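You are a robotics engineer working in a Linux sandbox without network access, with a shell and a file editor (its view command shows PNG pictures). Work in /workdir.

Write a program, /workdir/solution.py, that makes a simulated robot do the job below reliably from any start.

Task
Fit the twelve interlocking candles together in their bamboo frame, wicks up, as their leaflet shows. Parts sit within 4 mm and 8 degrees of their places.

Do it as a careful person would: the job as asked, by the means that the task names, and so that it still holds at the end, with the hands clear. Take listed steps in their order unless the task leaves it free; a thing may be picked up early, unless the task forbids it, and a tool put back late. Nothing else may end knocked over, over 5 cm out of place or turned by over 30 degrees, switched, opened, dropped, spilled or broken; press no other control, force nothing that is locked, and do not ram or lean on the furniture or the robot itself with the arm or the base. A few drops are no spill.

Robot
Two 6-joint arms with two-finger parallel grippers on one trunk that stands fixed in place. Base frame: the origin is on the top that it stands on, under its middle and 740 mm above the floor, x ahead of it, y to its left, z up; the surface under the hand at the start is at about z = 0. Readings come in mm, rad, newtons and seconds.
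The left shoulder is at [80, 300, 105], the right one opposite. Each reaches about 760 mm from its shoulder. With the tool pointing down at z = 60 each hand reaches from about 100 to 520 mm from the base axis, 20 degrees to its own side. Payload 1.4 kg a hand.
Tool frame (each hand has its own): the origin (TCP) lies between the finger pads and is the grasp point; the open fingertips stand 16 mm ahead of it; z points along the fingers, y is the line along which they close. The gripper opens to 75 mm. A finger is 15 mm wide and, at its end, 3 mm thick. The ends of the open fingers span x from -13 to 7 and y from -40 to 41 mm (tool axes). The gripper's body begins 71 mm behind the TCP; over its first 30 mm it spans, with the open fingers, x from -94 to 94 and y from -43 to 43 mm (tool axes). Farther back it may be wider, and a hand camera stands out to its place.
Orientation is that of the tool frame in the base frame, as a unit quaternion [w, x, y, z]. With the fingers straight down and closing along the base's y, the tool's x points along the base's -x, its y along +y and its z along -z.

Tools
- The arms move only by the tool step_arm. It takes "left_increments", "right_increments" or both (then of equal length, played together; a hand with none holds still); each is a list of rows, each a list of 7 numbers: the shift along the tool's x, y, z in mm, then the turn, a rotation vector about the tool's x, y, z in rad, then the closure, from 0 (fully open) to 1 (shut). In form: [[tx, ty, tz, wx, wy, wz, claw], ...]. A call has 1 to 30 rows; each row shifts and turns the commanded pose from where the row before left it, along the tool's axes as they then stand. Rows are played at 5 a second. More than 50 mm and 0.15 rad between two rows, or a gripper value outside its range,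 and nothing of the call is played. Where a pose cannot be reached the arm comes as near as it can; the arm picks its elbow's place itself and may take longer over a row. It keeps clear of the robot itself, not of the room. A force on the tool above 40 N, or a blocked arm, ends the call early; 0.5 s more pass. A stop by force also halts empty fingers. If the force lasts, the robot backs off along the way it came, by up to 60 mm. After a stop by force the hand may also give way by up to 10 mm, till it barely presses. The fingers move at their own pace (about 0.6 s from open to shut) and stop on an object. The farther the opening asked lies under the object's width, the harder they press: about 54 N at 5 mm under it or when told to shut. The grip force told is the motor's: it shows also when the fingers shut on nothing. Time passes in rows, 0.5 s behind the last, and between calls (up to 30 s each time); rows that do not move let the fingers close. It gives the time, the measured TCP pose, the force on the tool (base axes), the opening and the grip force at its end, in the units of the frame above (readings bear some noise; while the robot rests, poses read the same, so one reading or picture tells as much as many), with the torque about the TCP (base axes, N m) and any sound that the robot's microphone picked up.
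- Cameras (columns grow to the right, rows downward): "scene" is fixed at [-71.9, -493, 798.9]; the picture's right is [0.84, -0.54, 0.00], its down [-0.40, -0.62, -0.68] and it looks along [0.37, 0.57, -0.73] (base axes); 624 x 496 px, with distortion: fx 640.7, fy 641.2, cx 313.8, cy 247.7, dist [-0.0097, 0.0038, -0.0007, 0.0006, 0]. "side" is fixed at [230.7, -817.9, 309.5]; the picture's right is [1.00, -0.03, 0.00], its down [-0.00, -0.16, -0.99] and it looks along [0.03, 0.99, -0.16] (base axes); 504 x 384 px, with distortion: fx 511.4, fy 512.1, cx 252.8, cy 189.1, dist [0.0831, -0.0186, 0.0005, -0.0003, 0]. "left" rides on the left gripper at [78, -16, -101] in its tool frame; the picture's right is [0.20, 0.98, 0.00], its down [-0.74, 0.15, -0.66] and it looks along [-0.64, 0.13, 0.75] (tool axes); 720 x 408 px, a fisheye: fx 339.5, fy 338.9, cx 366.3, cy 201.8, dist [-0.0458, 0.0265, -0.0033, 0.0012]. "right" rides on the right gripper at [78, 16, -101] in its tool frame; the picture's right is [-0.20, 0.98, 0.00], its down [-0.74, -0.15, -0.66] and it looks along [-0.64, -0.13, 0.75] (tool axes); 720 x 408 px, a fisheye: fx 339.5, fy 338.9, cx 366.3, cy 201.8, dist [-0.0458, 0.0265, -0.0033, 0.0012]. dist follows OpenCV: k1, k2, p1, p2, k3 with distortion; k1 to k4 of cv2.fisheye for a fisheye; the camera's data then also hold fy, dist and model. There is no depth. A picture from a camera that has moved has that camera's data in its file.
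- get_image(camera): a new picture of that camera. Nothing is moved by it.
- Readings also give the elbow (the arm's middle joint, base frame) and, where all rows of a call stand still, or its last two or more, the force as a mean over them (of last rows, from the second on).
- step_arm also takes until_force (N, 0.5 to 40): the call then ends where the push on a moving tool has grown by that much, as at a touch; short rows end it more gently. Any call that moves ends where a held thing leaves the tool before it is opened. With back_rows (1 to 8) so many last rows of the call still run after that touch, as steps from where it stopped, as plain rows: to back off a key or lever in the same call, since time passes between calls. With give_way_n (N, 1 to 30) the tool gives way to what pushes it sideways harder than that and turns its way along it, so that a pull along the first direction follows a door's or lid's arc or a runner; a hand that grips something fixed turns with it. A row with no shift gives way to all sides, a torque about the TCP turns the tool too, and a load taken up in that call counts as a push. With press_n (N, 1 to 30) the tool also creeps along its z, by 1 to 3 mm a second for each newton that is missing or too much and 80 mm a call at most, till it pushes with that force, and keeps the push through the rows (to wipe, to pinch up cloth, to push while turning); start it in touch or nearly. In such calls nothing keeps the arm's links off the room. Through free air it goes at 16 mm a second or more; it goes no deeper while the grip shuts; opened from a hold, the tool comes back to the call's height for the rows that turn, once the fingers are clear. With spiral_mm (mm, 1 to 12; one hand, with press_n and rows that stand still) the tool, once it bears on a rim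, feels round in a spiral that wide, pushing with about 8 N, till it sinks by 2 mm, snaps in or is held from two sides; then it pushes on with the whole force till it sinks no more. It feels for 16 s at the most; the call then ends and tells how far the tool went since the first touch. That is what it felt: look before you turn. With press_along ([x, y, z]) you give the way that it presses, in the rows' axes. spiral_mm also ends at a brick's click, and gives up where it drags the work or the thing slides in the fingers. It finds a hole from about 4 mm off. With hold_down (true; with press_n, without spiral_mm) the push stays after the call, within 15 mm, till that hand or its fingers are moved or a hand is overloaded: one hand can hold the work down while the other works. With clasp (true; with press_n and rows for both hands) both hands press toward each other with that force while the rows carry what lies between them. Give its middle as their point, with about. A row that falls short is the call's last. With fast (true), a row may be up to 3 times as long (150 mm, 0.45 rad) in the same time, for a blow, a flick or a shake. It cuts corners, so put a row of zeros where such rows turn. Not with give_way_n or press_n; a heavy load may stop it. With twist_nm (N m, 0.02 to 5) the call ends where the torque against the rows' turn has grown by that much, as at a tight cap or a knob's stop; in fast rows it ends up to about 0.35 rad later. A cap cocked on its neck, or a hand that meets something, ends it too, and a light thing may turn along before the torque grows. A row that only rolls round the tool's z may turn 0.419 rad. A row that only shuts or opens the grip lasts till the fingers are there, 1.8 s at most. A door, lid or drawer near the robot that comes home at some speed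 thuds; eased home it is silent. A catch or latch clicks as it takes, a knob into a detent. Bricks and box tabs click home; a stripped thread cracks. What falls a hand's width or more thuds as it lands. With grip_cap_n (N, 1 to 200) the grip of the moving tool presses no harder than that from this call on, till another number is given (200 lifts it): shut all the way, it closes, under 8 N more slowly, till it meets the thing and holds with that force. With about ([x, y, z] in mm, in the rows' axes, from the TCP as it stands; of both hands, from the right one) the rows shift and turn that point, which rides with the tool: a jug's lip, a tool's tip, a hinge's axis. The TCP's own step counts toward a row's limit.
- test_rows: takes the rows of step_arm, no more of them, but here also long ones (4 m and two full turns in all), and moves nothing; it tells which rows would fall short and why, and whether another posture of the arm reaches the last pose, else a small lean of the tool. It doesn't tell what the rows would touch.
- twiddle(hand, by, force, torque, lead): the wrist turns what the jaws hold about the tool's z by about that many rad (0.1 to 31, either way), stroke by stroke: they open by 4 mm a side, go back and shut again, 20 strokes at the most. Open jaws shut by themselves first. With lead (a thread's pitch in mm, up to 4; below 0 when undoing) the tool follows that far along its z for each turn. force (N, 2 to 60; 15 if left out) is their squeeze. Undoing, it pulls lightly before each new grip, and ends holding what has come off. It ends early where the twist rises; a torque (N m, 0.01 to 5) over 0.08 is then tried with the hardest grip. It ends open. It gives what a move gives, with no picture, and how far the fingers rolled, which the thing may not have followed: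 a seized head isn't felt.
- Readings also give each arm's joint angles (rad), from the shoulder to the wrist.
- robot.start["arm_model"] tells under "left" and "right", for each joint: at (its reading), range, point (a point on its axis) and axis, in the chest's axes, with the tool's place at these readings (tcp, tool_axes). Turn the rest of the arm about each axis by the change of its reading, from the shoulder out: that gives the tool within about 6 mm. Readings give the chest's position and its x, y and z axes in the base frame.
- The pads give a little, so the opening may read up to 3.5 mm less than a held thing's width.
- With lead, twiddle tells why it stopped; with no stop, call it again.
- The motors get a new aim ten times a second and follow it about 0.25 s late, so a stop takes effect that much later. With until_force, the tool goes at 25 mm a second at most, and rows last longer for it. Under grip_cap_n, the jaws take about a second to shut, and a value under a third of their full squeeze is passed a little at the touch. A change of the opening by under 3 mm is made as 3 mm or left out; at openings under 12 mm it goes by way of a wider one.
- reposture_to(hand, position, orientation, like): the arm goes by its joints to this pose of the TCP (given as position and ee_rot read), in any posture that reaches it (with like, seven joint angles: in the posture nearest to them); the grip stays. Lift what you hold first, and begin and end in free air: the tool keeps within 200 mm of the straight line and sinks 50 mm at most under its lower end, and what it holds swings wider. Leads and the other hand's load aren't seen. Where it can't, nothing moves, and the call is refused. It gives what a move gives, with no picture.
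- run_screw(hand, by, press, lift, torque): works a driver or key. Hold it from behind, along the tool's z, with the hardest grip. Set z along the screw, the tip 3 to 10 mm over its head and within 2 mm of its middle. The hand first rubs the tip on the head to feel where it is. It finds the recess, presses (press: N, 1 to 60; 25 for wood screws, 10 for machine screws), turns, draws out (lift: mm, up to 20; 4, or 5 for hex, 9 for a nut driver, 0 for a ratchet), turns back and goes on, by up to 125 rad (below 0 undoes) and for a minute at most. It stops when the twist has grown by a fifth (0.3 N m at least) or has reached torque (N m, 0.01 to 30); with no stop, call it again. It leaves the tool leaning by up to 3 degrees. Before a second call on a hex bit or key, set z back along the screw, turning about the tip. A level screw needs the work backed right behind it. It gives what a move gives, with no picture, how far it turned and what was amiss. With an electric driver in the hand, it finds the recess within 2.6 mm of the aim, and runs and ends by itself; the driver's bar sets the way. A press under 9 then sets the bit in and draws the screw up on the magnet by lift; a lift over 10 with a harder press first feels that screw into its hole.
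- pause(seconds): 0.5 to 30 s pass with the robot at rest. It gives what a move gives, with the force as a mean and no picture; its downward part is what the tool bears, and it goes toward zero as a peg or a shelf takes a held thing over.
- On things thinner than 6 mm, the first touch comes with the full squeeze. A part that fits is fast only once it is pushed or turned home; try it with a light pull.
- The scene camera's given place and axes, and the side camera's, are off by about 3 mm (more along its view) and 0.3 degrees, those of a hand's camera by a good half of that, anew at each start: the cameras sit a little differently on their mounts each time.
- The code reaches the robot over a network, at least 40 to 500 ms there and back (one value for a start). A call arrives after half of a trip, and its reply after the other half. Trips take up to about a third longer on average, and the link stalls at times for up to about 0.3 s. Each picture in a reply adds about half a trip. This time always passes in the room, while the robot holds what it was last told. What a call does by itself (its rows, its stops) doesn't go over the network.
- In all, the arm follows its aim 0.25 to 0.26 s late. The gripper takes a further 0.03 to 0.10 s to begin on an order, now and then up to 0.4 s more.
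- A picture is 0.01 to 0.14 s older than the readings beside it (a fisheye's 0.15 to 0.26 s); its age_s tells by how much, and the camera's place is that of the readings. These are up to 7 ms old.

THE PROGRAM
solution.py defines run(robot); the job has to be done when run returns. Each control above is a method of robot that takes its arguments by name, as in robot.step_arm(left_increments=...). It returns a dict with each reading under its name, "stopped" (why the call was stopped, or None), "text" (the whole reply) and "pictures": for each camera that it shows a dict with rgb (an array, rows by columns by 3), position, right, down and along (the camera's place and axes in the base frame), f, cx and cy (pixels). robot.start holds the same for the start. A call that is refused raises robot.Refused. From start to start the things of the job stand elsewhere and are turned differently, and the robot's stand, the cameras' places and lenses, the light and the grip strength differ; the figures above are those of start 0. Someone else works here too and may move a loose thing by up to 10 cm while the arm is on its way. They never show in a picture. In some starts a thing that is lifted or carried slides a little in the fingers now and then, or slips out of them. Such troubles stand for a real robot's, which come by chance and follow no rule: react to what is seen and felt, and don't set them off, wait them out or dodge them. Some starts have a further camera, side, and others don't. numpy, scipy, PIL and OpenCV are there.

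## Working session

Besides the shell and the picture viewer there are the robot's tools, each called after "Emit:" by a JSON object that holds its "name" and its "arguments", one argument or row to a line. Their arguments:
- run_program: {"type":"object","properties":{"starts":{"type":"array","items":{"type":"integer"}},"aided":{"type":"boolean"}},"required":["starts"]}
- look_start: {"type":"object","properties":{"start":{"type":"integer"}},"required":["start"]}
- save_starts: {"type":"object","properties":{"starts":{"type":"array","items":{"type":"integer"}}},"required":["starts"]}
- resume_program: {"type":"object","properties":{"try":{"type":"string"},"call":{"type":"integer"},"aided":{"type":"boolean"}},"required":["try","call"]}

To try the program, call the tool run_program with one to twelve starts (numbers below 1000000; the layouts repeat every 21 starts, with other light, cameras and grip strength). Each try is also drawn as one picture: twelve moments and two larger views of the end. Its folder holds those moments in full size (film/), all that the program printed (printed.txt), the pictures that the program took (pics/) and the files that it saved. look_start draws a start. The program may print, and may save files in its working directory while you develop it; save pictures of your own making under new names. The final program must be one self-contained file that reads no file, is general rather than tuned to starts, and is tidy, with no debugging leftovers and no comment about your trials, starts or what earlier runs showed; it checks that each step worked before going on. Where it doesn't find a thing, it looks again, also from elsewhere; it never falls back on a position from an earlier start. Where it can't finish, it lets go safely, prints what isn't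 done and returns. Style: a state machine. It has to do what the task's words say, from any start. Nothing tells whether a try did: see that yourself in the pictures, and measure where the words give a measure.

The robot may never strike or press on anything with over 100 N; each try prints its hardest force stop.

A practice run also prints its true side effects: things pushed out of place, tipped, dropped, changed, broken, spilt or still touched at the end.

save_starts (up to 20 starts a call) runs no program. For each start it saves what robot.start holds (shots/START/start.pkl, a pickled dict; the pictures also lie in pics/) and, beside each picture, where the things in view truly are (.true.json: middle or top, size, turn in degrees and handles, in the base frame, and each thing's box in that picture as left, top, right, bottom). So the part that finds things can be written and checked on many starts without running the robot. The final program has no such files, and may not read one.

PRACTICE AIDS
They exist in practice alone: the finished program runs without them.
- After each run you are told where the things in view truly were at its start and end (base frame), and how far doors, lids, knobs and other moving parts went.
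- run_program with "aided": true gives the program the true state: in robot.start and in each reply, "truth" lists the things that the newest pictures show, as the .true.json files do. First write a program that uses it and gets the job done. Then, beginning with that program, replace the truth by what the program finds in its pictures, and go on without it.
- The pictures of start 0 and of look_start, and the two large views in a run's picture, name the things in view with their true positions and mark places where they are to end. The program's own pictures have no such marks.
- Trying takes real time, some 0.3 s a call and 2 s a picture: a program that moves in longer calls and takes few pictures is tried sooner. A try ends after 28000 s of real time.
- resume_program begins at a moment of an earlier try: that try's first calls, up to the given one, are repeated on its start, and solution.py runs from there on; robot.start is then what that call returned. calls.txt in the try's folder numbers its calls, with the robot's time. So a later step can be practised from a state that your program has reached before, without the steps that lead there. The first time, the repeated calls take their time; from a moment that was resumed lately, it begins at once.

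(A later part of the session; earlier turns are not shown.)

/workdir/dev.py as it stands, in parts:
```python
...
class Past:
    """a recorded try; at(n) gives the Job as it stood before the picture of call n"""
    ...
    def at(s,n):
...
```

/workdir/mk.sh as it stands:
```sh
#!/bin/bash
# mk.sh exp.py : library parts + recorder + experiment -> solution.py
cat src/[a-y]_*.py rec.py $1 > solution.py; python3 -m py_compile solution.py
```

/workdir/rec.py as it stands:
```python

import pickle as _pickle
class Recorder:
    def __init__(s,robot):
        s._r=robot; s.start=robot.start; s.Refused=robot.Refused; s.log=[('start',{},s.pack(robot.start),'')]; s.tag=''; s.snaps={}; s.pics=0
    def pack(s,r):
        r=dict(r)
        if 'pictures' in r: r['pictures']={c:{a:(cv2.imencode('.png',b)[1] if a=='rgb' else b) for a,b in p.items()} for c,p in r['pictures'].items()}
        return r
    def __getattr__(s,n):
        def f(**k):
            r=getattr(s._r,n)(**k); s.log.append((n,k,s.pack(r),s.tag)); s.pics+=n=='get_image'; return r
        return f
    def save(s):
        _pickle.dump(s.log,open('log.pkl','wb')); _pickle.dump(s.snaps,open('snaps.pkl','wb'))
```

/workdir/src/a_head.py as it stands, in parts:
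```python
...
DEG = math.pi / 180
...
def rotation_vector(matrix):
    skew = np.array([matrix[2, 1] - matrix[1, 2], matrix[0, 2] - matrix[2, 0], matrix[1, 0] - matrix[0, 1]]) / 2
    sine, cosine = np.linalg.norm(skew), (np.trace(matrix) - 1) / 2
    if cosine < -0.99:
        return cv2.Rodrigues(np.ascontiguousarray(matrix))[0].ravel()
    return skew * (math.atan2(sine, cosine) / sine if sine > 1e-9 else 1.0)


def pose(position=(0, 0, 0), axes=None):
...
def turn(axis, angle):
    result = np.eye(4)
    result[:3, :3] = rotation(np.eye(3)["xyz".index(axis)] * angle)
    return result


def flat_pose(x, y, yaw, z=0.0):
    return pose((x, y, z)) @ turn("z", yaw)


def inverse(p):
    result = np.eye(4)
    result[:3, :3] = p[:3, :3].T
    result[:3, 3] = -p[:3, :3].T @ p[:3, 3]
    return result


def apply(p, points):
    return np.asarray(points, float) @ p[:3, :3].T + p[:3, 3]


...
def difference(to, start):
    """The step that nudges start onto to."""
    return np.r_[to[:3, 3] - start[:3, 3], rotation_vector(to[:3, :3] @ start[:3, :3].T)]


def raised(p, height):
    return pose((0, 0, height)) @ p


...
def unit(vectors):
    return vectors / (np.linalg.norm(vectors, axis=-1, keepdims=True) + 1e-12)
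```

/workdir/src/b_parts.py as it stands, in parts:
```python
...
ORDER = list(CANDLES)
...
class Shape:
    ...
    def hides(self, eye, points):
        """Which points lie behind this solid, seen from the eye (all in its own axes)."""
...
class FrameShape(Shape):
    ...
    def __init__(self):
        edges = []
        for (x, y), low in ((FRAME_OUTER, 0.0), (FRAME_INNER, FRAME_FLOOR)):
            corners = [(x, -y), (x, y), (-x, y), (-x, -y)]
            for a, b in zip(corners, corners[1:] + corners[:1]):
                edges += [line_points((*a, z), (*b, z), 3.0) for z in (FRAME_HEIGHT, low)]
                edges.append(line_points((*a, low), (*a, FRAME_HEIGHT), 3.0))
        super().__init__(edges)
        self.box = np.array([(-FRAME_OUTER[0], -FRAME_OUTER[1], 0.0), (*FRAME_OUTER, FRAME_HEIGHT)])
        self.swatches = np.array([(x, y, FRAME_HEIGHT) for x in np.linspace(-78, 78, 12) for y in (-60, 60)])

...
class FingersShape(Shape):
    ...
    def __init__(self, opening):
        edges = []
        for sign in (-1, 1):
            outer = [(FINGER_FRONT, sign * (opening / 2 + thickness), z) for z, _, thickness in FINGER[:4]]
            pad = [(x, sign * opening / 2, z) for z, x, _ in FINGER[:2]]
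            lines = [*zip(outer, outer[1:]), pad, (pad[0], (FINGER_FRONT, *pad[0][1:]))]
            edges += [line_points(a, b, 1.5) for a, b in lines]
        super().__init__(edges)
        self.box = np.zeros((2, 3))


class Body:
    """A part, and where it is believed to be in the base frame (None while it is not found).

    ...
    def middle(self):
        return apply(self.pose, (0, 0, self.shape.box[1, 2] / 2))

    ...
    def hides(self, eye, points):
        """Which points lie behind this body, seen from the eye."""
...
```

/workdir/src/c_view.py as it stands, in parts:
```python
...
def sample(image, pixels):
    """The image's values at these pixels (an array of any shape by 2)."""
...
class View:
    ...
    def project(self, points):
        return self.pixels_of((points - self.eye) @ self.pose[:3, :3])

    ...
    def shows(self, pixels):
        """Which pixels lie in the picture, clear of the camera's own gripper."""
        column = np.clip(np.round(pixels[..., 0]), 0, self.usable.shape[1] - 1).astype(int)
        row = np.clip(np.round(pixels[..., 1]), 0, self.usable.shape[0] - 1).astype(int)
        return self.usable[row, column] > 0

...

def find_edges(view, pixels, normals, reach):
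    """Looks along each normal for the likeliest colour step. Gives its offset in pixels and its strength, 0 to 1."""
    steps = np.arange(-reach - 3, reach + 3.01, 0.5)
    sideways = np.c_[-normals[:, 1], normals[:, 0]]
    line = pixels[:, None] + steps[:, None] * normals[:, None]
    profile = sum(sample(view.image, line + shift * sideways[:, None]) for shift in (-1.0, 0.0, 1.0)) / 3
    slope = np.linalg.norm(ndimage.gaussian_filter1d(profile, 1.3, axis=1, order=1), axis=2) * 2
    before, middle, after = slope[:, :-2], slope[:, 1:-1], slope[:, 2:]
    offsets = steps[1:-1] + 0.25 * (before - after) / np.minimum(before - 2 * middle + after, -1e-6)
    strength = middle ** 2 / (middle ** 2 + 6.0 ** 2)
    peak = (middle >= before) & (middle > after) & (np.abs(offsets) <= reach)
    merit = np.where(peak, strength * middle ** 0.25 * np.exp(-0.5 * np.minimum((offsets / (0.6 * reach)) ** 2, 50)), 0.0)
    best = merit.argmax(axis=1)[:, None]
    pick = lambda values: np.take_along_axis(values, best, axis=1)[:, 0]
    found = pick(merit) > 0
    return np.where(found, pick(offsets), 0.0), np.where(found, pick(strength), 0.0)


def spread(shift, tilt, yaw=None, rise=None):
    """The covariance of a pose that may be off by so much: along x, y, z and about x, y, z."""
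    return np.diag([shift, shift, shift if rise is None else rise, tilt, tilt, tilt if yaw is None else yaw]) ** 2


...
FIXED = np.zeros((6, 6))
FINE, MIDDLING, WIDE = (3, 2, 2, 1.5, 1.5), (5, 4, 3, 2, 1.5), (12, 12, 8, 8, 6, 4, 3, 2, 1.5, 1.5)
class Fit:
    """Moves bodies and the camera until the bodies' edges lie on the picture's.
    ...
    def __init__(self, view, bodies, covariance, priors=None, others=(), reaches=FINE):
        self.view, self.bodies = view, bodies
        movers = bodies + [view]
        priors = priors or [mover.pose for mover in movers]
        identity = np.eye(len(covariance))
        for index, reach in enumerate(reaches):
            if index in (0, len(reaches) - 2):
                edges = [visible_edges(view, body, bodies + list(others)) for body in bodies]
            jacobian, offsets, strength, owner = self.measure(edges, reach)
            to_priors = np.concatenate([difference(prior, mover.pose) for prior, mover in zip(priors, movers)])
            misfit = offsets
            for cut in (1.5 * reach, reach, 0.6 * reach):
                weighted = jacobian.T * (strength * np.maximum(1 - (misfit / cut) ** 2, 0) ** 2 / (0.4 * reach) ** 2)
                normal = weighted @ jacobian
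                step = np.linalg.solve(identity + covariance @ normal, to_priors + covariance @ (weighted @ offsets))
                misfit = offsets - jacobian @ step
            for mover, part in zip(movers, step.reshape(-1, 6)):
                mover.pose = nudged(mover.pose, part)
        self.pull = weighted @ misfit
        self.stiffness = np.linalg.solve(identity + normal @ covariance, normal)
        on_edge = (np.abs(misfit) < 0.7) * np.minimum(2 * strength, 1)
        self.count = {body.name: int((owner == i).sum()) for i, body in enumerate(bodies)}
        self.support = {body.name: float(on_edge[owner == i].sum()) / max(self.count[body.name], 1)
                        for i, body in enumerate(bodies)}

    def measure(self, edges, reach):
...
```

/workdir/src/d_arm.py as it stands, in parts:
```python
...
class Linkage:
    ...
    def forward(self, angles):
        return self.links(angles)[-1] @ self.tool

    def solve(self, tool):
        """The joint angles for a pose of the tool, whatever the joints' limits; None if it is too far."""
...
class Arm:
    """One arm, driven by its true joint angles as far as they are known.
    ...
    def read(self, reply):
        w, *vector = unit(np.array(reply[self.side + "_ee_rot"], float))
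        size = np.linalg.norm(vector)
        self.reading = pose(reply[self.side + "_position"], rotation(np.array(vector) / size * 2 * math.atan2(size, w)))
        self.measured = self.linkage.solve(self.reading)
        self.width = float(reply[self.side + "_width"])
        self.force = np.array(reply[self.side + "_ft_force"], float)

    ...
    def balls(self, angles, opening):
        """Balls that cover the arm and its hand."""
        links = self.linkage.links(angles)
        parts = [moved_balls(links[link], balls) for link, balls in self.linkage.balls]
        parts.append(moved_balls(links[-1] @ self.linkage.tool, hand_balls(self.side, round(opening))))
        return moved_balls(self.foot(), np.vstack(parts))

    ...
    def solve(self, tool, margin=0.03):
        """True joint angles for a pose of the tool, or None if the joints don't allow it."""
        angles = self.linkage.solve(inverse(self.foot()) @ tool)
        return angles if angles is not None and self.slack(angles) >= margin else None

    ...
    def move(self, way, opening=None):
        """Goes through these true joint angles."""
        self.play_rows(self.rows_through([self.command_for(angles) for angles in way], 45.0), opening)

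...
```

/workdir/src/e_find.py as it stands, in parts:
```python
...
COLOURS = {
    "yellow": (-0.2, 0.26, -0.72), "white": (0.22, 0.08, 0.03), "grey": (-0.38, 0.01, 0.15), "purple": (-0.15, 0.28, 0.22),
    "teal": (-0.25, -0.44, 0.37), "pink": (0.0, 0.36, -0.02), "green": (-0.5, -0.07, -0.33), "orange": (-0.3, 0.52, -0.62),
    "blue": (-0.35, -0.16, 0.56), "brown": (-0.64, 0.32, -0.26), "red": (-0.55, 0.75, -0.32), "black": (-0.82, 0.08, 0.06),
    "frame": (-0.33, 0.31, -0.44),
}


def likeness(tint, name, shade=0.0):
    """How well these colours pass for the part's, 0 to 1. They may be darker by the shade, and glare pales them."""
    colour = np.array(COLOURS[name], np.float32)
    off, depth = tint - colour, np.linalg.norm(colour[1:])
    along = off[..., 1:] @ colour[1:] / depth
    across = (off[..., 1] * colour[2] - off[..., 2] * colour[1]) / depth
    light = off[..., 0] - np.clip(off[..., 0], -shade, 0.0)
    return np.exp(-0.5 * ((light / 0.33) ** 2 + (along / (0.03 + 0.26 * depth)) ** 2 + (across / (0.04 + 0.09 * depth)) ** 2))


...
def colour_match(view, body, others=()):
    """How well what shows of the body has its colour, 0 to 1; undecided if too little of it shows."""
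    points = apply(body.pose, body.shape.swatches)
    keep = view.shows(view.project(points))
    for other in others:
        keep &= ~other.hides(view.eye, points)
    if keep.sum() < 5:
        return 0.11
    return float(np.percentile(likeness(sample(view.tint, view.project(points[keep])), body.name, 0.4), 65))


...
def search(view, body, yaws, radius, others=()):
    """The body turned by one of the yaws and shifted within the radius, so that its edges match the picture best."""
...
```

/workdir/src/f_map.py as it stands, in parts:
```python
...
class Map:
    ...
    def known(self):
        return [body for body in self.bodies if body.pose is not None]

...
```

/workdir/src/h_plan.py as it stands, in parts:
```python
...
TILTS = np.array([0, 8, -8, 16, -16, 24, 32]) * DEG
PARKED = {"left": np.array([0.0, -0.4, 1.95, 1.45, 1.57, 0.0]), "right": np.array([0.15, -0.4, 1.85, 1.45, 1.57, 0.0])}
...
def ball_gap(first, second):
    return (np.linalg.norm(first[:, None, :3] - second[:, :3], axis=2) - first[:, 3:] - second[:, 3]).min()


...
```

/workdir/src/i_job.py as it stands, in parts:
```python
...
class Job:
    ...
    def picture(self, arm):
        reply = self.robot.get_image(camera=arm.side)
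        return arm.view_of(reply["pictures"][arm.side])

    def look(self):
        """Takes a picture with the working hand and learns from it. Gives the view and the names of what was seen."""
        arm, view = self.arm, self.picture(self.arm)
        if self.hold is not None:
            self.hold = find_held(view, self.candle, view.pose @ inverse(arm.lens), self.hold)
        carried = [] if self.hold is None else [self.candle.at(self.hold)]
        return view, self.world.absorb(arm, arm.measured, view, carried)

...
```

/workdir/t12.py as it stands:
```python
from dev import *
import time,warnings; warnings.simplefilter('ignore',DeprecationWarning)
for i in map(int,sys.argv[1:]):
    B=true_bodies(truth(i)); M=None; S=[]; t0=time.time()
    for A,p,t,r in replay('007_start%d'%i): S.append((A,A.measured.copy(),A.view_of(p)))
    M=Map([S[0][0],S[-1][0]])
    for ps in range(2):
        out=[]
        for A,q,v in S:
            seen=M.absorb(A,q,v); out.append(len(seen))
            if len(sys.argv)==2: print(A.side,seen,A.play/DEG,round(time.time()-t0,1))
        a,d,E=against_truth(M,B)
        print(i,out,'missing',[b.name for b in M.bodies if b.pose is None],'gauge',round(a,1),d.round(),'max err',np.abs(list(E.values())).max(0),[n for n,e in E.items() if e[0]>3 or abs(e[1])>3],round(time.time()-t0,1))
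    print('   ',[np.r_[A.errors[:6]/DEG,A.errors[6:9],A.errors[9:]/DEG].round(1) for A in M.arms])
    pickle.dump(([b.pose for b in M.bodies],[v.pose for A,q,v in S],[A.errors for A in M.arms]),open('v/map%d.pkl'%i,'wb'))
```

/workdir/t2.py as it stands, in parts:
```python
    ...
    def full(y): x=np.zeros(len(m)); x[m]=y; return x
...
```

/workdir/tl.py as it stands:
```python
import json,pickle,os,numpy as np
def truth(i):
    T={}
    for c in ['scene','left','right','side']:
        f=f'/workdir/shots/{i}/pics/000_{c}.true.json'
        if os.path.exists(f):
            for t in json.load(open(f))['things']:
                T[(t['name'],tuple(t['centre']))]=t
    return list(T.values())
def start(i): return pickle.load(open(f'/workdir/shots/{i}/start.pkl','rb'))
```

View /workdir/v/a.png

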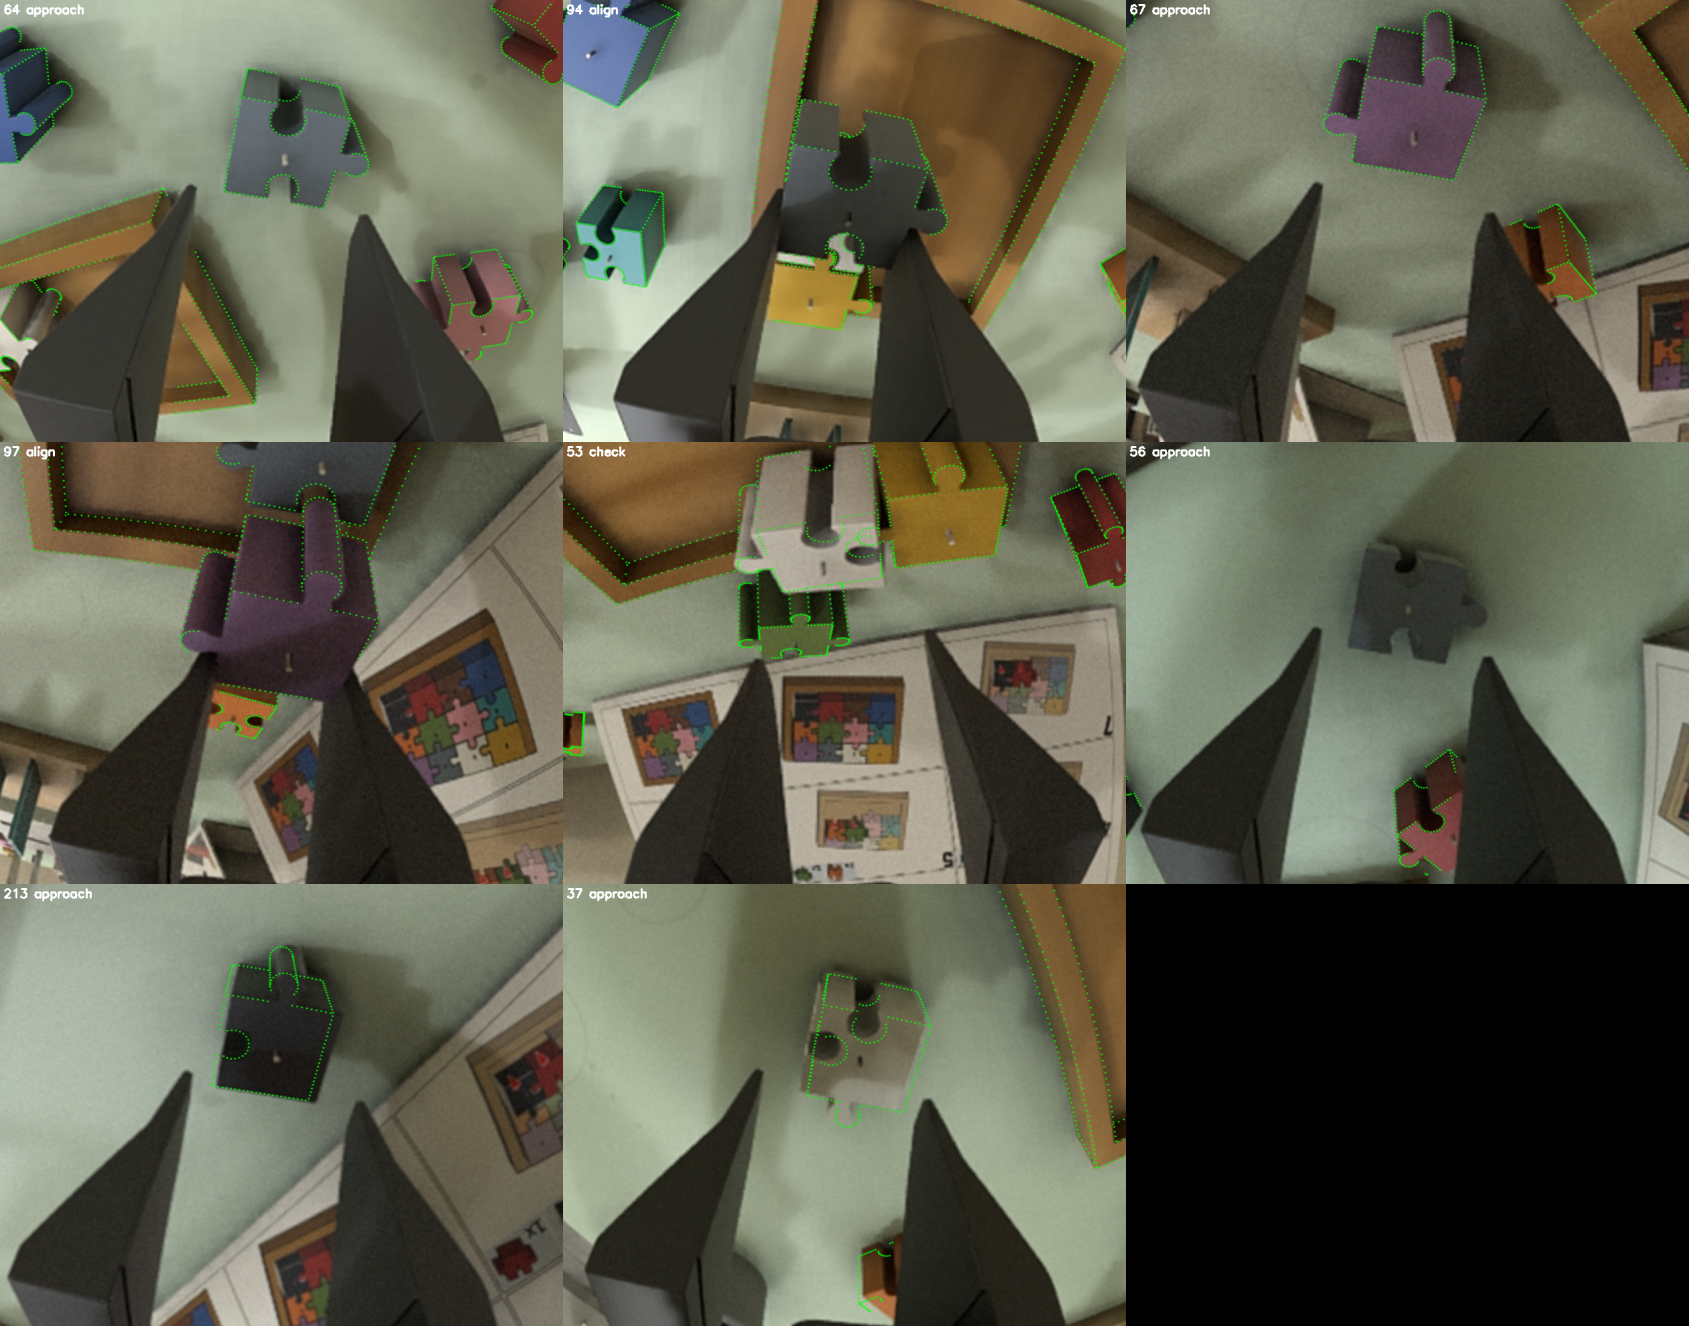

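```bash
cd /workdir && grep -h "hold change" runs/009_start1/printed.txt runs/011_*/trace.txt | sed 's/.*hold change \[\([^]]*\)\] \[\([^]]*\)\].*/\1 | \2/' | awk '{ if ($1*$1+$3*$3>5 || $6*$6>3) print}'; grep "choose -> app" runs/011_start6/trace.txt runs/011_start4/trace.txt | tail -12; python3 - <<'E'
from dev import *
P=Past('011_start4'); print(P.L[-1][2]['text'][:900]); print(len(P.L[-1][1]['left_increments']))
for r,n in (('011_start2','grey'),('011_start11','black'),('011_start12','white')):
    P=Past(r); k=max(P.snaps); J=P.at(k); v=J.picture(J.arm); b=J.world.candles[n]
    for f in (b.at(b.pose),search(v,b,np.array([-5,0,5])*DEG,6)):
        fit=Fit(v,[f],block_diag(spread(4.0,1.5*DEG,5*DEG,4.0),FIXED),reaches=MIDDLING)
        print(r,fit.support,fit.count,colour_match(v,f),difference(f.pose,b.pose)[:3],np.median(sample(v.tint,v.project(apply(f.pose,f.shape.swatches))),0))
E
```

```text
-2.17 -0.37 -2.12 |  0.22 -0.64 -0.44
-0.43  0.81 -5.4  | -0.22  0.09  0.15
runs/011_start6/trace.txt:[21|9|25] choose -> approach yellow left q3 t0 IN at [268. -19.]
runs/011_start6/trace.txt:[35|12|28] choose -> approach white left q2 t0 IN at [257. 127.]
runs/011_start6/trace.txt:[50|15|30] choose -> approach grey left q2 t8 IN at [183. 103.]
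runs/011_start6/trace.txt:[65|18|32] choose -> approach purple left q2 t16 IN at [364. -48.]
runs/011_start4/trace.txt:[21|9|35] choose -> approach yellow left q0 t0 IN at [222. 101.]
runs/011_start4/trace.txt:[35|12|39] choose -> approach white left q3 t32 IN at [397. -48.]
runs/011_start4/trace.txt:[50|15|42] choose -> approach grey left q2 t-16 IN at [305. 458.]
runs/011_start4/trace.txt:[64|18|44] choose -> approach purple left q2 t0 IN at [306.  53.]
runs/011_start4/trace.txt:[78|21|46] choose -> approach teal left q0 t0 IN at [394.  49.]
runs/011_start4/trace.txt:[92|24|49] choose -> approach pink left q2 t-8 IN at [150. 232.]
clock: 213.2
left_position: [142.0, 220.7, 55.5]
left_ee_rot: [-0.048, 0.872, 0.484, 0.05]
left_ft_force: [-1.5, 0.0, 1.8]
left_torque: [0.0, 0.0, 0.02]
left_width: 50.2
left_finger_force: 0.1
left_joint angles: [1.213, -0.428, 0.0, 2.47, 1.211, 1.656, -0.913]
left_elbow: [29.0, 384.1, 344.8]
left hand out of reach, approached as far as the arm can: row 3 (row 3: the arm would meet the robot's body; short by 6.0 mm and 0.0 rad)
right_position: [228.2, -277.1, 191.6]
right_ee_rot: [0.117, -0.068, 0.991, 0.009]
right_ft_force: [0.4, 0.0, 0.5]
right_torque: [-0.01, 0.03, -0.03]
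right_width: 0.0
right_finger_force: 44.5
right_joint angles: [0.133, -0.391, 0.0, 1.852, 1.445, 1.567, -0.003]
right_elbow: [-19.9, -311.0, 349.0]
left joints allow a turn about the tool's z of: [0.0, -0.524]
chest position: [0.1, -0.3, 105.0]
chest axes: [[1.0, 0.0, 0.0], [0.0, 1.0, 0.0], [0.0, 0.0, 1.0]]
5
011_start2 {'grey': 0.772829676520895} {'grey': 169} 0.07216380536556244 [0.58 2.18 0.35] [-0.95  0.05  0.  ]
011_start2 {'grey': 0.8320845061657476} {'grey': 204} 0.07178828120231628 [0.67 2.2  0.38] [-0.95  0.05  0.  ]
011_start11 {'black': 0.6676333696414263} {'black': 195} 0.6193958520889282 [ 0.    1.08 -0.71] [-1.48  0.09  0.01]
011_start11 {'black': 0.6687129094050481} {'black': 195} 0.6186029314994812 [-0.    1.08 -0.71] [-1.48  0.09  0.01]
011_start12 {'white': 0.6651344655830169} {'white': 214} 0.013353103771805763 [ 2.01 -1.11  1.33] [-0.41  0.12 -0.13]
011_start12 {'white': 0.6603239540741822} {'white': 214} 0.013353103771805763 [ 2.01 -1.11  1.36] [-0.41  0.12 -0.13]
```

```bash
cd /workdir && cat > t19.py <<'E'
from dev import *
# for each look: bodies on the map that should show, their single-fit support and colour
rows=[]
for run in sys.argv[2:]:
    P=Past(run)
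    for k in sorted(P.snaps)[::2 if run.startswith('009') else 1]:
        J=P.at(k); before={b.name:b.pose for b in J.world.bodies}; v,seen=J.look()
        for b in J.world.bodies:
            if b.pose is None and not (b is J.candle and J.hold is not None): b.pose=before[b.name]
        B=J.world.known(); H=[J.candle.at(v.pose@inverse(J.arm.lens)@J.hold)] if J.hold is not None else []
        for b in B:
            f=b.at(b.pose); O=[o for o in B if o is not b]+H
            fit=Fit(v,[f],block_diag(spread(4.0,1.5*DEG,5*DEG,4.0),FIXED),others=O,reaches=MIDDLING)
            pts=apply(f.pose,f.shape.swatches); keep=v.shows(v.project(pts))
            for o in O: keep&=~o.hides(v.eye,pts)
            t=sample(v.tint,v.project(pts[keep])) if keep.sum()>=5 else None
            if fit.count[b.name]>=30: rows.append((run,k,b.name,b.name in J.world.placed,b.name in seen,fit.count[b.name],fit.support[b.name],colour_match(v,f,O),np.linalg.norm(b.middle()-v.eye),t))
pickle.dump(rows,open(sys.argv[1],'wb'))
E
export OMP_NUM_THREADS=1 OPENBLAS_NUM_THREADS=1; time (python3 t19.py v/r1.pkl 009_start1 011_start0 011_start2 011_start12 & python3 t19.py v/r2.pkl 011_start11 011_start4 011_start6; wait); cat > t20.py <<'E'
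from dev import *
R=pickle.load(open('v/r1.pkl','rb'))+pickle.load(open('v/r2.pkl','rb'))
for n in ORDER+['frame']:
    for pl in (False,True):
        r=[x for x in R if x[2]==n and x[3]==pl and x[5]>=60 and x[8]<300]
        if r:
            s=np.array([x[6] for x in r]); c=np.array([x[7] for x in r])
            print('%7s'%n,int(pl),len(r),'seen %.2f'%np.mean([x[4] for x in r]),'sup',np.percentile(s,[0,5,25,50]),'col',np.percentile(c,[0,5,25,50]))
if len(sys.argv)>1:
    im=np.full((1000,1600,3),255,np.uint8); col=dict(zip(ORDER+['frame'],[(0,200,220),(200,200,200),(120,120,120),(160,60,140),(170,170,0),(200,150,255),(0,140,0),(0,120,255),(255,60,0),(30,60,110),(0,0,220),(0,0,0),(90,160,200)]))
    for x in R:
        if x[9] is not None and x[6]>.6:
            t=np.median(x[9],0)
            cv2.circle(im,(int(400+t[1]*400),int(500-t[2]*450)),2,col[x[2]],-1); cv2.circle(im,(int(1450+t[0]*350),int(500-t[2]*450)),2,col[x[2]],-1)
    for n,t in COLOURS.items(): cv2.circle(im,(int(400+t[1]*400),int(500-t[2]*450)),9,col[n],2); cv2.circle(im,(int(1450+t[0]*350),int(500-t[2]*450)),9,col[n],2)
    cv2.imwrite('v/a.png',im)
E
python3 t20.py x
```

```text
 yellow 0 7 seen 1.00 sup [0.85 0.85 0.86 0.9 ] col [0.54 0.57 0.62 0.64]
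 yellow 1 56 seen 1.00 sup [0.77 0.78 0.85 0.91] col [0.52 0.59 0.62 0.72]
  white 0 10 seen 0.90 sup [0.63 0.7  0.84 0.84] col [0.02 0.38 0.83 0.88]
  white 1 48 seen 0.96 sup [0.86 0.88 0.91 0.95] col [0.   0.01 0.65 0.89]
   grey 0 21 seen 0.95 sup [0.76 0.81 0.84 0.87] col [0.07 0.36 0.49 0.83]
   grey 1 48 seen 0.98 sup [0.68 0.7  0.77 0.82] col [0.08 0.3  0.69 0.83]
 purple 0 19 seen 1.00 sup [0.78 0.78 0.83 0.88] col [0.11 0.54 0.83 0.94]
 purple 1 38 seen 0.95 sup [0.82 0.83 0.9  0.92] col [0.1  0.19 0.85 0.93]
   teal 0 35 seen 1.00 sup [0.81 0.82 0.88 0.9 ] col [0.41 0.42 0.77 0.89]
   teal 1 26 seen 1.00 sup [0.73 0.79 0.85 0.92] col [0.42 0.46 0.72 0.87]
   pink 0 25 seen 1.00 sup [0.76 0.79 0.83 0.87] col [0.11 0.11 0.62 0.79]
   pink 1 26 seen 0.96 sup [0.73 0.79 0.88 0.9 ] col [0.1  0.1  0.56 0.91]
  green 0 14 seen 1.00 sup [0.81 0.81 0.84 0.9 ] col [0.71 0.76 0.82 0.86]
  green 1 29 seen 0.93 sup [0.64 0.67 0.77 0.83] col [0.62 0.85 0.91 0.95]
 orange 0 47 seen 1.00 sup [0.78 0.82 0.9  0.93] col [0.27 0.57 0.81 0.87]
 orange 1 22 seen 1.00 sup [0.72 0.86 0.92 0.95] col [0.38 0.41 0.68 0.75]
   blue 0 20 seen 1.00 sup [0.68 0.79 0.83 0.9 ] col [0.11 0.36 0.74 0.78]
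   blue 1 14 seen 1.00 sup [0.76 0.76 0.82 0.86] col [0.63 0.72 0.83 0.97]
  brown 0 25 seen 1.00 sup [0.69 0.71 0.87 0.91] col [0.11 0.13 0.64 0.79]
  brown 1 10 seen 0.90 sup [0.54 0.62 0.75 0.81] col [0.35 0.42 0.57 0.6 ]
    red 0 35 seen 1.00 sup [0.84 0.85 0.9  0.91] col [0.11 0.11 0.29 0.76]
    red 1 6 seen 1.00 sup [0.83 0.84 0.86 0.87] col [0.6  0.62 0.67 0.71]
  black 0 19 seen 0.95 sup [0.66 0.77 0.83 0.87] col [0.12 0.13 0.55 0.65]
  black 1 1 seen 1.00 sup [0.81 0.81 0.81 0.81] col [0.78 0.78 0.78 0.78]
  frame 0 111 seen 0.99 sup [0.67 0.73 0.8  0.85] col [0.11 0.11 0.66 0.81]
real	0m55.727s
user	1m49.026s
sys	0m0.727s
```

View /workdir/v/a.png

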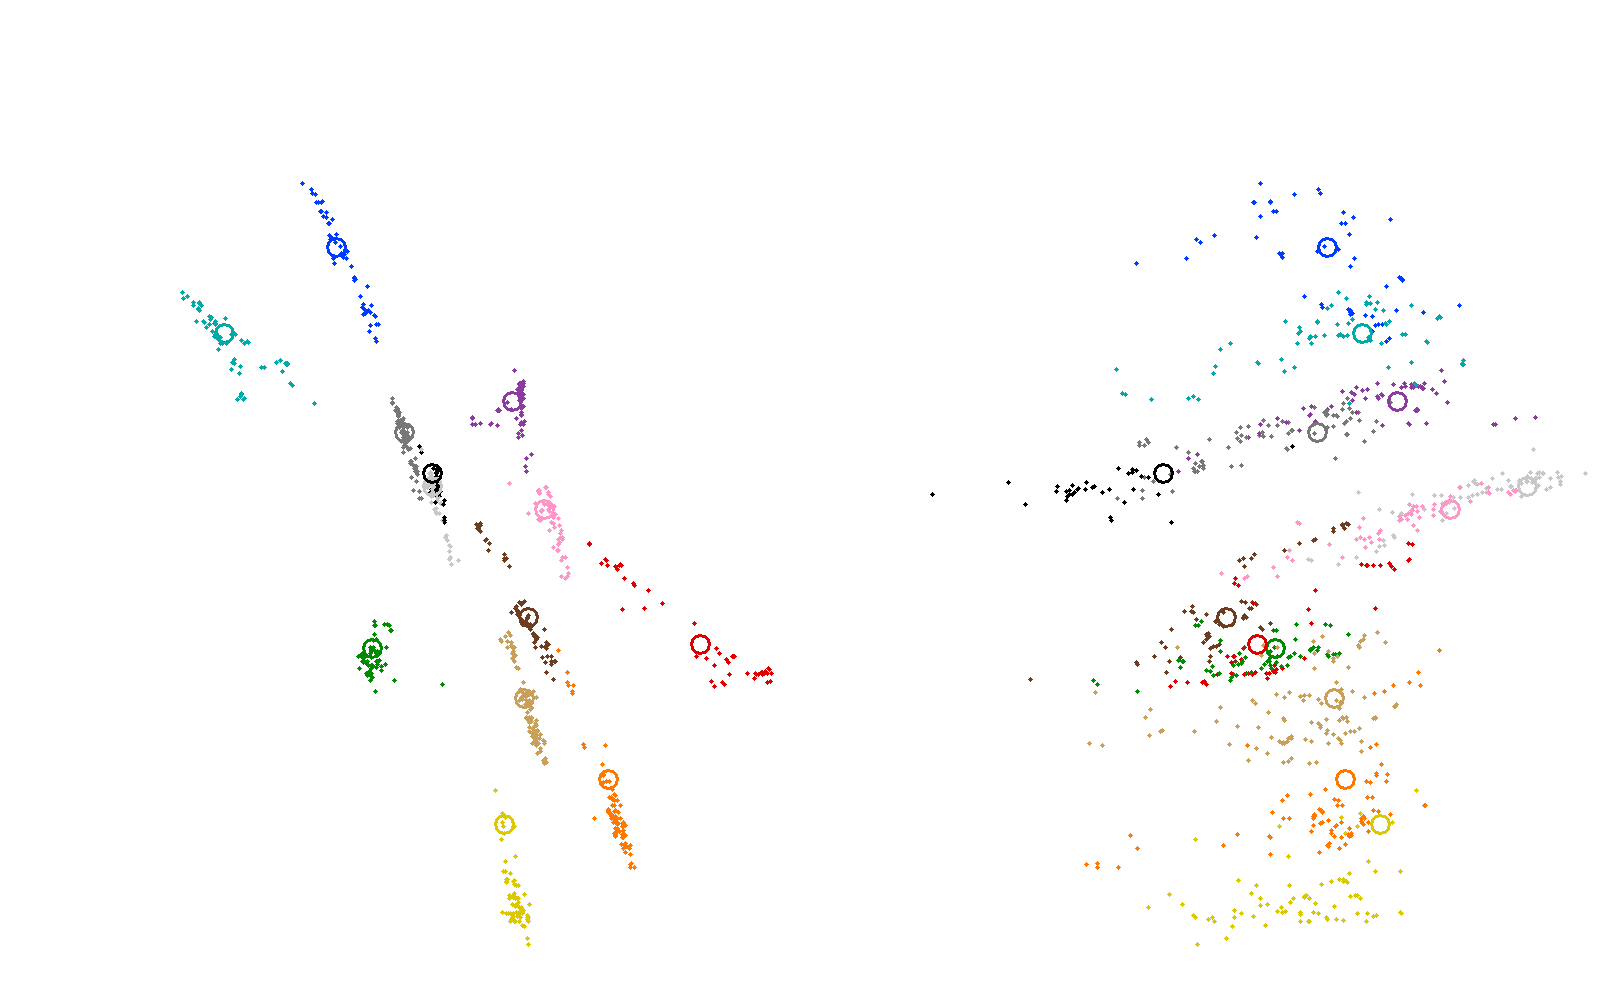

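```bash
cd /workdir && cat > e4.py <<'E'
def run(robot):
    out=[]; rng=np.random.default_rng(int(abs(robot.start['left_position'][0]*10)))
    AR={c:Arm(robot,c) for c in PARKED}
    for c,A in AR.items(): A.move([PARKED[c]],opening=50)
    for c,A in AR.items():
        n=0; home=A.linkage.forward(A.command)
        while n<250:
            cen=A.linkage.base[:2] if rng.random()<.7 else np.zeros(2); r=rng.uniform(60,210); a=rng.uniform(-2.2,2.2)
            T=flat_pose(cen[0]+r*np.cos(a),cen[1]+r*np.sin(a),rng.uniform(-np.pi,np.pi),37)@turn('x',np.pi)@turn('y',-rng.choice(TILTS))
            q=A.solve(T,.06); q2=A.solve(raised(T,28),.06)
            if q is None or q2 is None: continue
            B=A.balls(q,50); g=ball_gap(B[16:],B[:6]); post=(np.hypot(*(B[3:,:2]-A.linkage.base[:2]).T)-B[3:,3])[B[3:,2]-B[3:,3]<85].min(); mast=(np.hypot(*B[:,:2].T)-B[:,3]).min()
            if min(g,post-46,mast-38)>35 or min(g,post-46,mast-38)<-15: continue
            n+=1; rows=[]; bef=home
            mid=A.command.copy(); mid[[0,5]]=q[[0,5]]; mid[1]=.1; mid[2]=1.7
            for P in [A.linkage.forward(A.command+s*(mid-A.command)) for s in (.33,.66,1)]+[A.linkage.forward(mid+s*(q2-mid)) for s in (.5,1)]+[T]:
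                s=inverse(bef)@P; bef=P; rows.append([*map(float,s[:3,3]),*map(float,rotation_vector(s[:3,:3])),A.closure])
            try: t=robot.test_rows(**{c+'_increments':rows})['text']
            except robot.Refused as e: t='REF '+str(e)
            out.append((c,q,g,post,mast,t))
    _pickle.dump(out,open('out.pkl','wb'))
E
./mk.sh e4.py; python3 - <<'E'
p='/workdir/src/e_find.py'; s=open(p).read()
s=s.replace('''    off, depth = tint - colour, np.linalg.norm(colour[1:])
''','''    off, depth = tint - colour, np.linalg.norm(colour[1:])
    off = off - np.clip(-off[..., :1], 0.0, shade) * SHADE
''').replace('''    light = off[..., 0] - np.clip(off[..., 0], -shade, 0.0)
    return np.exp(-0.5 * ((light / 0.33) ** 2 +''','''    return np.exp(-0.5 * ((off[..., 0] / 0.33) ** 2 +''').replace("body.name, 0.4), 65))","body.name, 0.6), 65))")
s=s.replace('''    "frame": (-0.33, 0.31, -0.44),
}
''','''    "frame": (-0.33, 0.31, -0.46),
}
SHADE = np.array([-1.0, 0.05, -0.2], np.float32)
''').replace('"yellow": (-0.2, 0.26, -0.72)','"yellow": (-0.2, 0.27, -0.78)').replace('"orange": (-0.3, 0.52, -0.62)','"orange": (-0.3, 0.53, -0.66)')
open(p,'w').write(s)
p='/workdir/src/c_view.py'; s=open(p).read()
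s=s.replace('''def find_edges(''','''def edge_weights(view, body, points, tangents):
    """How surely each edge point should show: a crease between two faces of the body fades in shade, its outline doesn't."""
    rays = unit(points - apply(inverse(body.pose), view.eye))
    aside = 0.7 * unit(np.cross(rays, tangents))
    behind = points[:, None] + np.array([1.5, 4.0])[:, None] * rays[:, None]
    covered = [(body.shape.distance(behind + sign * aside[:, None]) < 0).any(axis=1) for sign in (-1, 1)]
    return np.where(covered[0] & covered[1], 0.4, 1.0)


def find_edges(''')
s=s.replace('''        self.support = {body.name: float(on_edge[owner == i].sum()) / max(self.count[body.name], 1)
                        for i, body in enumerate(bodies)}
''','''        weights = [edge_weights(view, body, *edge) for body, edge in zip(bodies, edges)]
        self.support = {body.name: float(on_edge[owner == i] @ weights[i] / (weights[i].sum() + 1e-9)) for i, body in enumerate(bodies)}
''')
open(p,'w').write(s)
p='/workdir/src/b_parts.py'; s=open(p).read()
s=s.replace('''        self.box = np.zeros((2, 3))
''','''        self.box = np.zeros((2, 3))

    def distance(self, points):
        return np.ones(points.shape[:-1])
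''').replace("(*b, z), 3.0) for z","(*b, z), 2.2) for z")
open(p,'w').write(s)
E
```

```text
(no output)
```

Emit:
{"name": "run_program", "arguments": {
  "starts": [4],
  "aided": true
}}

```text
start 4: the program ran to its end; ended at 40 s after 502 calls; force stops 0; side effects: none; picture: runs/012_start4/film.png
truly, at the start (base frame, mm): bamboo candle frame middle [355.0, 209.0, 13.0], turned -96.0 degrees; yellow interlocking candle middle [225.0, 106.0, 17.0], turned 97.0 degrees; white interlocking candle middle [392.0, -55.0, 17.0], turned -129.0 degrees; grey interlocking candle middle [303.0, 451.0, 17.0], turned -6.0 degrees; purple interlocking candle middle [305.0, 58.0, 17.0], turned -150.0 degrees; teal interlocking candle middle [391.0, 46.0, 17.0], turned 111.0 degrees; pink interlocking candle middle [151.0, 236.0, 17.0], turned -121.0 degrees; green interlocking candle middle [186.0, 439.0, 17.0], turned 171.0 degrees; orange interlocking candle middle [214.0, -2.0, 17.0], turned -119.0 degrees; blue interlocking candle middle [70.0, 112.0, 17.0], turned 55.0 degrees; brown interlocking candle middle [148.0, 125.0, 17.0], turned -105.0 degrees; red interlocking candle middle [295.0, 357.0, 17.0], turned 114.0 degrees; black interlocking candle middle [450.0, 358.0, 17.0], turned 166.0 degrees; wick pin middle [415.0, -242.0, 64.0], turned 90.0 degrees; corner post middle [390.0, -190.0, 55.0], turned -90.0 degrees; corner post middle [440.0, -190.0, 55.0], turned -90.0 degrees
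truly, at the end (base frame, mm): bamboo candle frame middle [355.0, 209.0, 13.0], turned -96.0 degrees; yellow interlocking candle middle [225.0, 106.0, 17.0], turned 97.0 degrees; white interlocking candle middle [392.0, -55.0, 17.0], turned -129.0 degrees; grey interlocking candle middle [303.0, 451.0, 17.0], turned -6.0 degrees; purple interlocking candle middle [305.0, 58.0, 17.0], turned -150.0 degrees; teal interlocking candle middle [391.0, 46.0, 17.0], turned 111.0 degrees; pink interlocking candle middle [151.0, 236.0, 17.0], turned -121.0 degrees; green interlocking candle middle [186.0, 439.0, 17.0], turned 171.0 degrees; orange interlocking candle middle [214.0, -2.0, 17.0], turned -119.0 degrees; blue interlocking candle middle [70.0, 112.0, 17.0], turned 55.0 degrees; brown interlocking candle middle [148.0, 125.0, 17.0], turned -105.0 degrees; red interlocking candle middle [295.0, 357.0, 17.0], turned 114.0 degrees; black interlocking candle middle [450.0, 358.0, 17.0], turned 166.0 degrees; smooth mould wall middle [226.0, -165.0, 48.0], turned -90.0 degrees; smooth mould wall middle [264.0, -165.0, 48.0], turned -90.0 degrees; fluted mould wall middle [302.0, -165.0, 48.0], turned -90.0 degrees
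```

```bash
cd /workdir && export OMP_NUM_THREADS=1 OPENBLAS_NUM_THREADS=1; python3 - <<'E'
import pickle,collections,re,numpy as np
O=pickle.load(open('runs/012_start4/out.pkl','rb'))
C=collections.Counter(re.sub(r'[-\d.]+','#',o[5])[:230] for o in O)
for k,v in C.most_common(8): print(v,k)
E
(python3 t19.py v/r1.pkl 009_start1 011_start0 011_start2 011_start12; python3 t12.py 0 1 2 3 4 | grep missing) & (python3 t19.py v/r2.pkl 011_start11 011_start4 011_start6; python3 t12.py 5 6 7 8 9 10 | grep missing); wait; python3 t20.py
```

```text
208 every row is in reach
49 right hand would fall short: row #, # (row #: the arm would meet the robot's body; short by # mm and # rad; no clear posture reaches the last pose from here)
35 left hand would fall short: row #, # (row #: the arm would meet the robot's body; short by # mm and # rad; no clear posture reaches the last pose from here)
29 left hand would fall short: row #, # (row #: the arm would meet the robot's body; short by # mm and # rad; no clear posture reaches the last pose from here; it does with the tool turned by [#, #, #] rad about the base axes)
28 right hand would fall short: row #, # (row #: the arm would meet the robot's body; short by # mm and # rad; no clear posture reaches the last pose from here; it does with the tool turned by [#, #, #] rad about the base axes)
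25 left hand would fall short: row # (row #: the arm would meet the robot's body; short by # mm and # rad; no clear posture reaches the last pose from here; it does with the tool turned by [#, #, #] rad about the base axes)
25 right hand would fall short: row # (row #: the arm would meet the robot's body; short by # mm and # rad; no clear posture reaches the last pose from here; it does with the tool turned by [#, #, #] rad about the base axes)
15 right hand would fall short: row #, #, #, # (row #: the arm would meet the robot's body; short by # mm and # rad; another posture of the arm reaches the last pose)
0 [6, 3, 3, 4, 5, 5, 5, 7, 5] missing [] gauge -0.6 [ 2. -1.] max err [0.97 0.55] [] 14.7
0 [6, 5, 3, 6, 6, 6, 6, 7, 5] missing [] gauge -0.6 [ 1. -1.] max err [1.03 0.56] [] 25.6
1 [5, 4, 8, 8, 7, 5, 3, 4, 2] missing [] gauge -0.2 [-6. -1.] max err [2.41 0.63] [] 16.3
1 [6, 6, 7, 9, 9, 5, 4, 4, 2] missing [] gauge -0.1 [-6. -1.] max err [1.42 0.56] [] 29.2
2 [6, 2, 3, 5, 6, 4, 7, 8, 7] missing [] gauge 0.5 [-2.  4.] max err [1.88 0.63] [] 15.8
2 [8, 4, 3, 6, 7, 4, 8, 8, 7] missing [] gauge 0.5 [-2.  4.] max err [1.86 0.62] [] 28.6
3 [7, 6, 3, 5, 6, 4, 5, 6, 5] missing [] gauge -0.5 [ 7. -1.] max err [1.2  0.58] [] 17.7
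3 [7, 7, 3, 5, 7, 5, 5, 6, 5] missing [] gauge -0.5 [ 7. -1.] max err [1.09 0.52] [] 31.7
4 [5, 6, 6, 9, 7, 5, 2, 2, 2] missing [] gauge -0.1 [-2.  0.] max err [1.28 0.63] [] 19.1
4 [8, 7, 6, 10, 8, 5, 2, 2, 2] missing [] gauge -0.0 [-2. -1.] max err [1.12 0.61] [] 33.5
5 [5, 6, 7, 7, 9, 5, 2, 3, 3] missing [] gauge 0.3 [-3.  0.] max err [1.   0.96] [] 17.1
5 [9, 7, 7, 8, 9, 5, 3, 3, 3] missing [] gauge 0.3 [-3. -0.] max err [1.04 0.96] [] 30.3
6 [7, 5, 3, 3, 6, 2, 5, 7, 6] missing [] gauge -0.5 [ 2. -1.] max err [1.15 0.58] [] 13.5
6 [7, 7, 4, 3, 8, 4, 7, 7, 6] missing [] gauge -0.4 [ 2. -1.] max err [1.19 0.7 ] [] 23.5
7 [8, 5, 3, 7, 6, 6, 4, 5, 4] missing [] gauge -0.1 [ 5. -0.] max err [1.18 0.59] [] 17.1
7 [10, 6, 3, 7, 6, 7, 4, 5, 4] missing [] gauge -0.1 [ 5. -0.] max err [1.09 0.53] [] 29.9
8 [7, 5, 4, 4, 7, 5, 4, 5, 4] missing [] gauge 0.2 [4. 4.] max err [1.71 0.59] [] 13.6
8 [10, 7, 4, 5, 7, 5, 5, 5, 5] missing [] gauge 0.1 [4. 2.] max err [1.14 0.56] [] 24.8
9 [5, 4, 2, 6, 4, 4, 6, 6, 4] missing [] gauge -0.1 [11. -2.] max err [1.33 0.82] [] 17.8
9 [10, 5, 2, 6, 6, 6, 7, 6, 4] missing [] gauge 0.0 [11. -1.] max err [1.28 0.57] [] 29.5
10 [8, 5, 3, 4, 5, 4, 5, 6, 4] missing [] gauge 0.3 [2. 2.] max err [1.27 0.81] [] 17.6
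10 [8, 5, 3, 4, 6, 5, 5, 6, 4] missing [] gauge 0.3 [2. 2.] max err [1.04 0.79] [] 31.3
 yellow 0 7 seen 1.00 sup [0.84 0.85 0.86 0.9 ] col [0.88 0.88 0.9  0.96]
 yellow 1 56 seen 1.00 sup [0.74 0.79 0.84 0.9 ] col [0.77 0.81 0.92 0.96]
  white 0 10 seen 0.90 sup [0.63 0.69 0.81 0.82] col [0.68 0.72 0.79 0.84]
  white 1 48 seen 1.00 sup [0.83 0.85 0.91 0.95] col [0.2  0.5  0.78 0.93]
   grey 0 21 seen 1.00 sup [0.76 0.83 0.85 0.87] col [0.49 0.49 0.86 0.92]
   grey 1 48 seen 0.94 sup [0.63 0.68 0.75 0.8 ] col [0.51 0.57 0.75 0.83]
 purple 0 19 seen 1.00 sup [0.76 0.78 0.83 0.87] col [0.11 0.64 0.93 0.95]
 purple 1 38 seen 0.95 sup [0.8  0.81 0.88 0.93] col [0.11 0.83 0.91 0.93]
   teal 0 35 seen 1.00 sup [0.79 0.81 0.87 0.89] col [0.41 0.42 0.76 0.9 ]
   teal 1 26 seen 1.00 sup [0.72 0.78 0.85 0.92] col [0.67 0.75 0.87 0.92]
   pink 0 25 seen 1.00 sup [0.79 0.81 0.82 0.86] col [0.11 0.23 0.81 0.94]
   pink 1 26 seen 0.96 sup [0.71 0.74 0.86 0.89] col [0.54 0.76 0.86 0.95]
  green 0 14 seen 1.00 sup [0.8  0.81 0.86 0.91] col [0.79 0.8  0.84 0.94]
  green 1 29 seen 0.90 sup [0.62 0.65 0.77 0.82] col [0.83 0.84 0.93 0.95]
 orange 0 47 seen 1.00 sup [0.8  0.81 0.88 0.92] col [0.22 0.48 0.92 0.95]
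 orange 1 22 seen 1.00 sup [0.71 0.84 0.91 0.94] col [0.84 0.84 0.9  0.92]
   blue 0 20 seen 1.00 sup [0.68 0.77 0.83 0.91] col [0.11 0.36 0.74 0.78]
   blue 1 14 seen 1.00 sup [0.74 0.76 0.84 0.87] col [0.49 0.63 0.72 0.88]
  brown 0 25 seen 0.96 sup [0.67 0.7  0.88 0.91] col [0.11 0.14 0.68 0.86]
  brown 1 10 seen 0.90 sup [0.62 0.67 0.74 0.82] col [0.5  0.52 0.57 0.79]
    red 0 35 seen 1.00 sup [0.83 0.85 0.89 0.91] col [0.11 0.11 0.3  0.76]
    red 1 6 seen 1.00 sup [0.81 0.82 0.86 0.87] col [0.52 0.54 0.58 0.68]
  black 0 19 seen 1.00 sup [0.7  0.77 0.85 0.9 ] col [0.22 0.3  0.71 0.94]
  black 1 1 seen 1.00 sup [0.81 0.81 0.81 0.81] col [0.31 0.31 0.31 0.31]
  frame 0 112 seen 1.00 sup [0.67 0.78 0.84 0.9 ] col [0.11 0.11 0.71 0.89]
```

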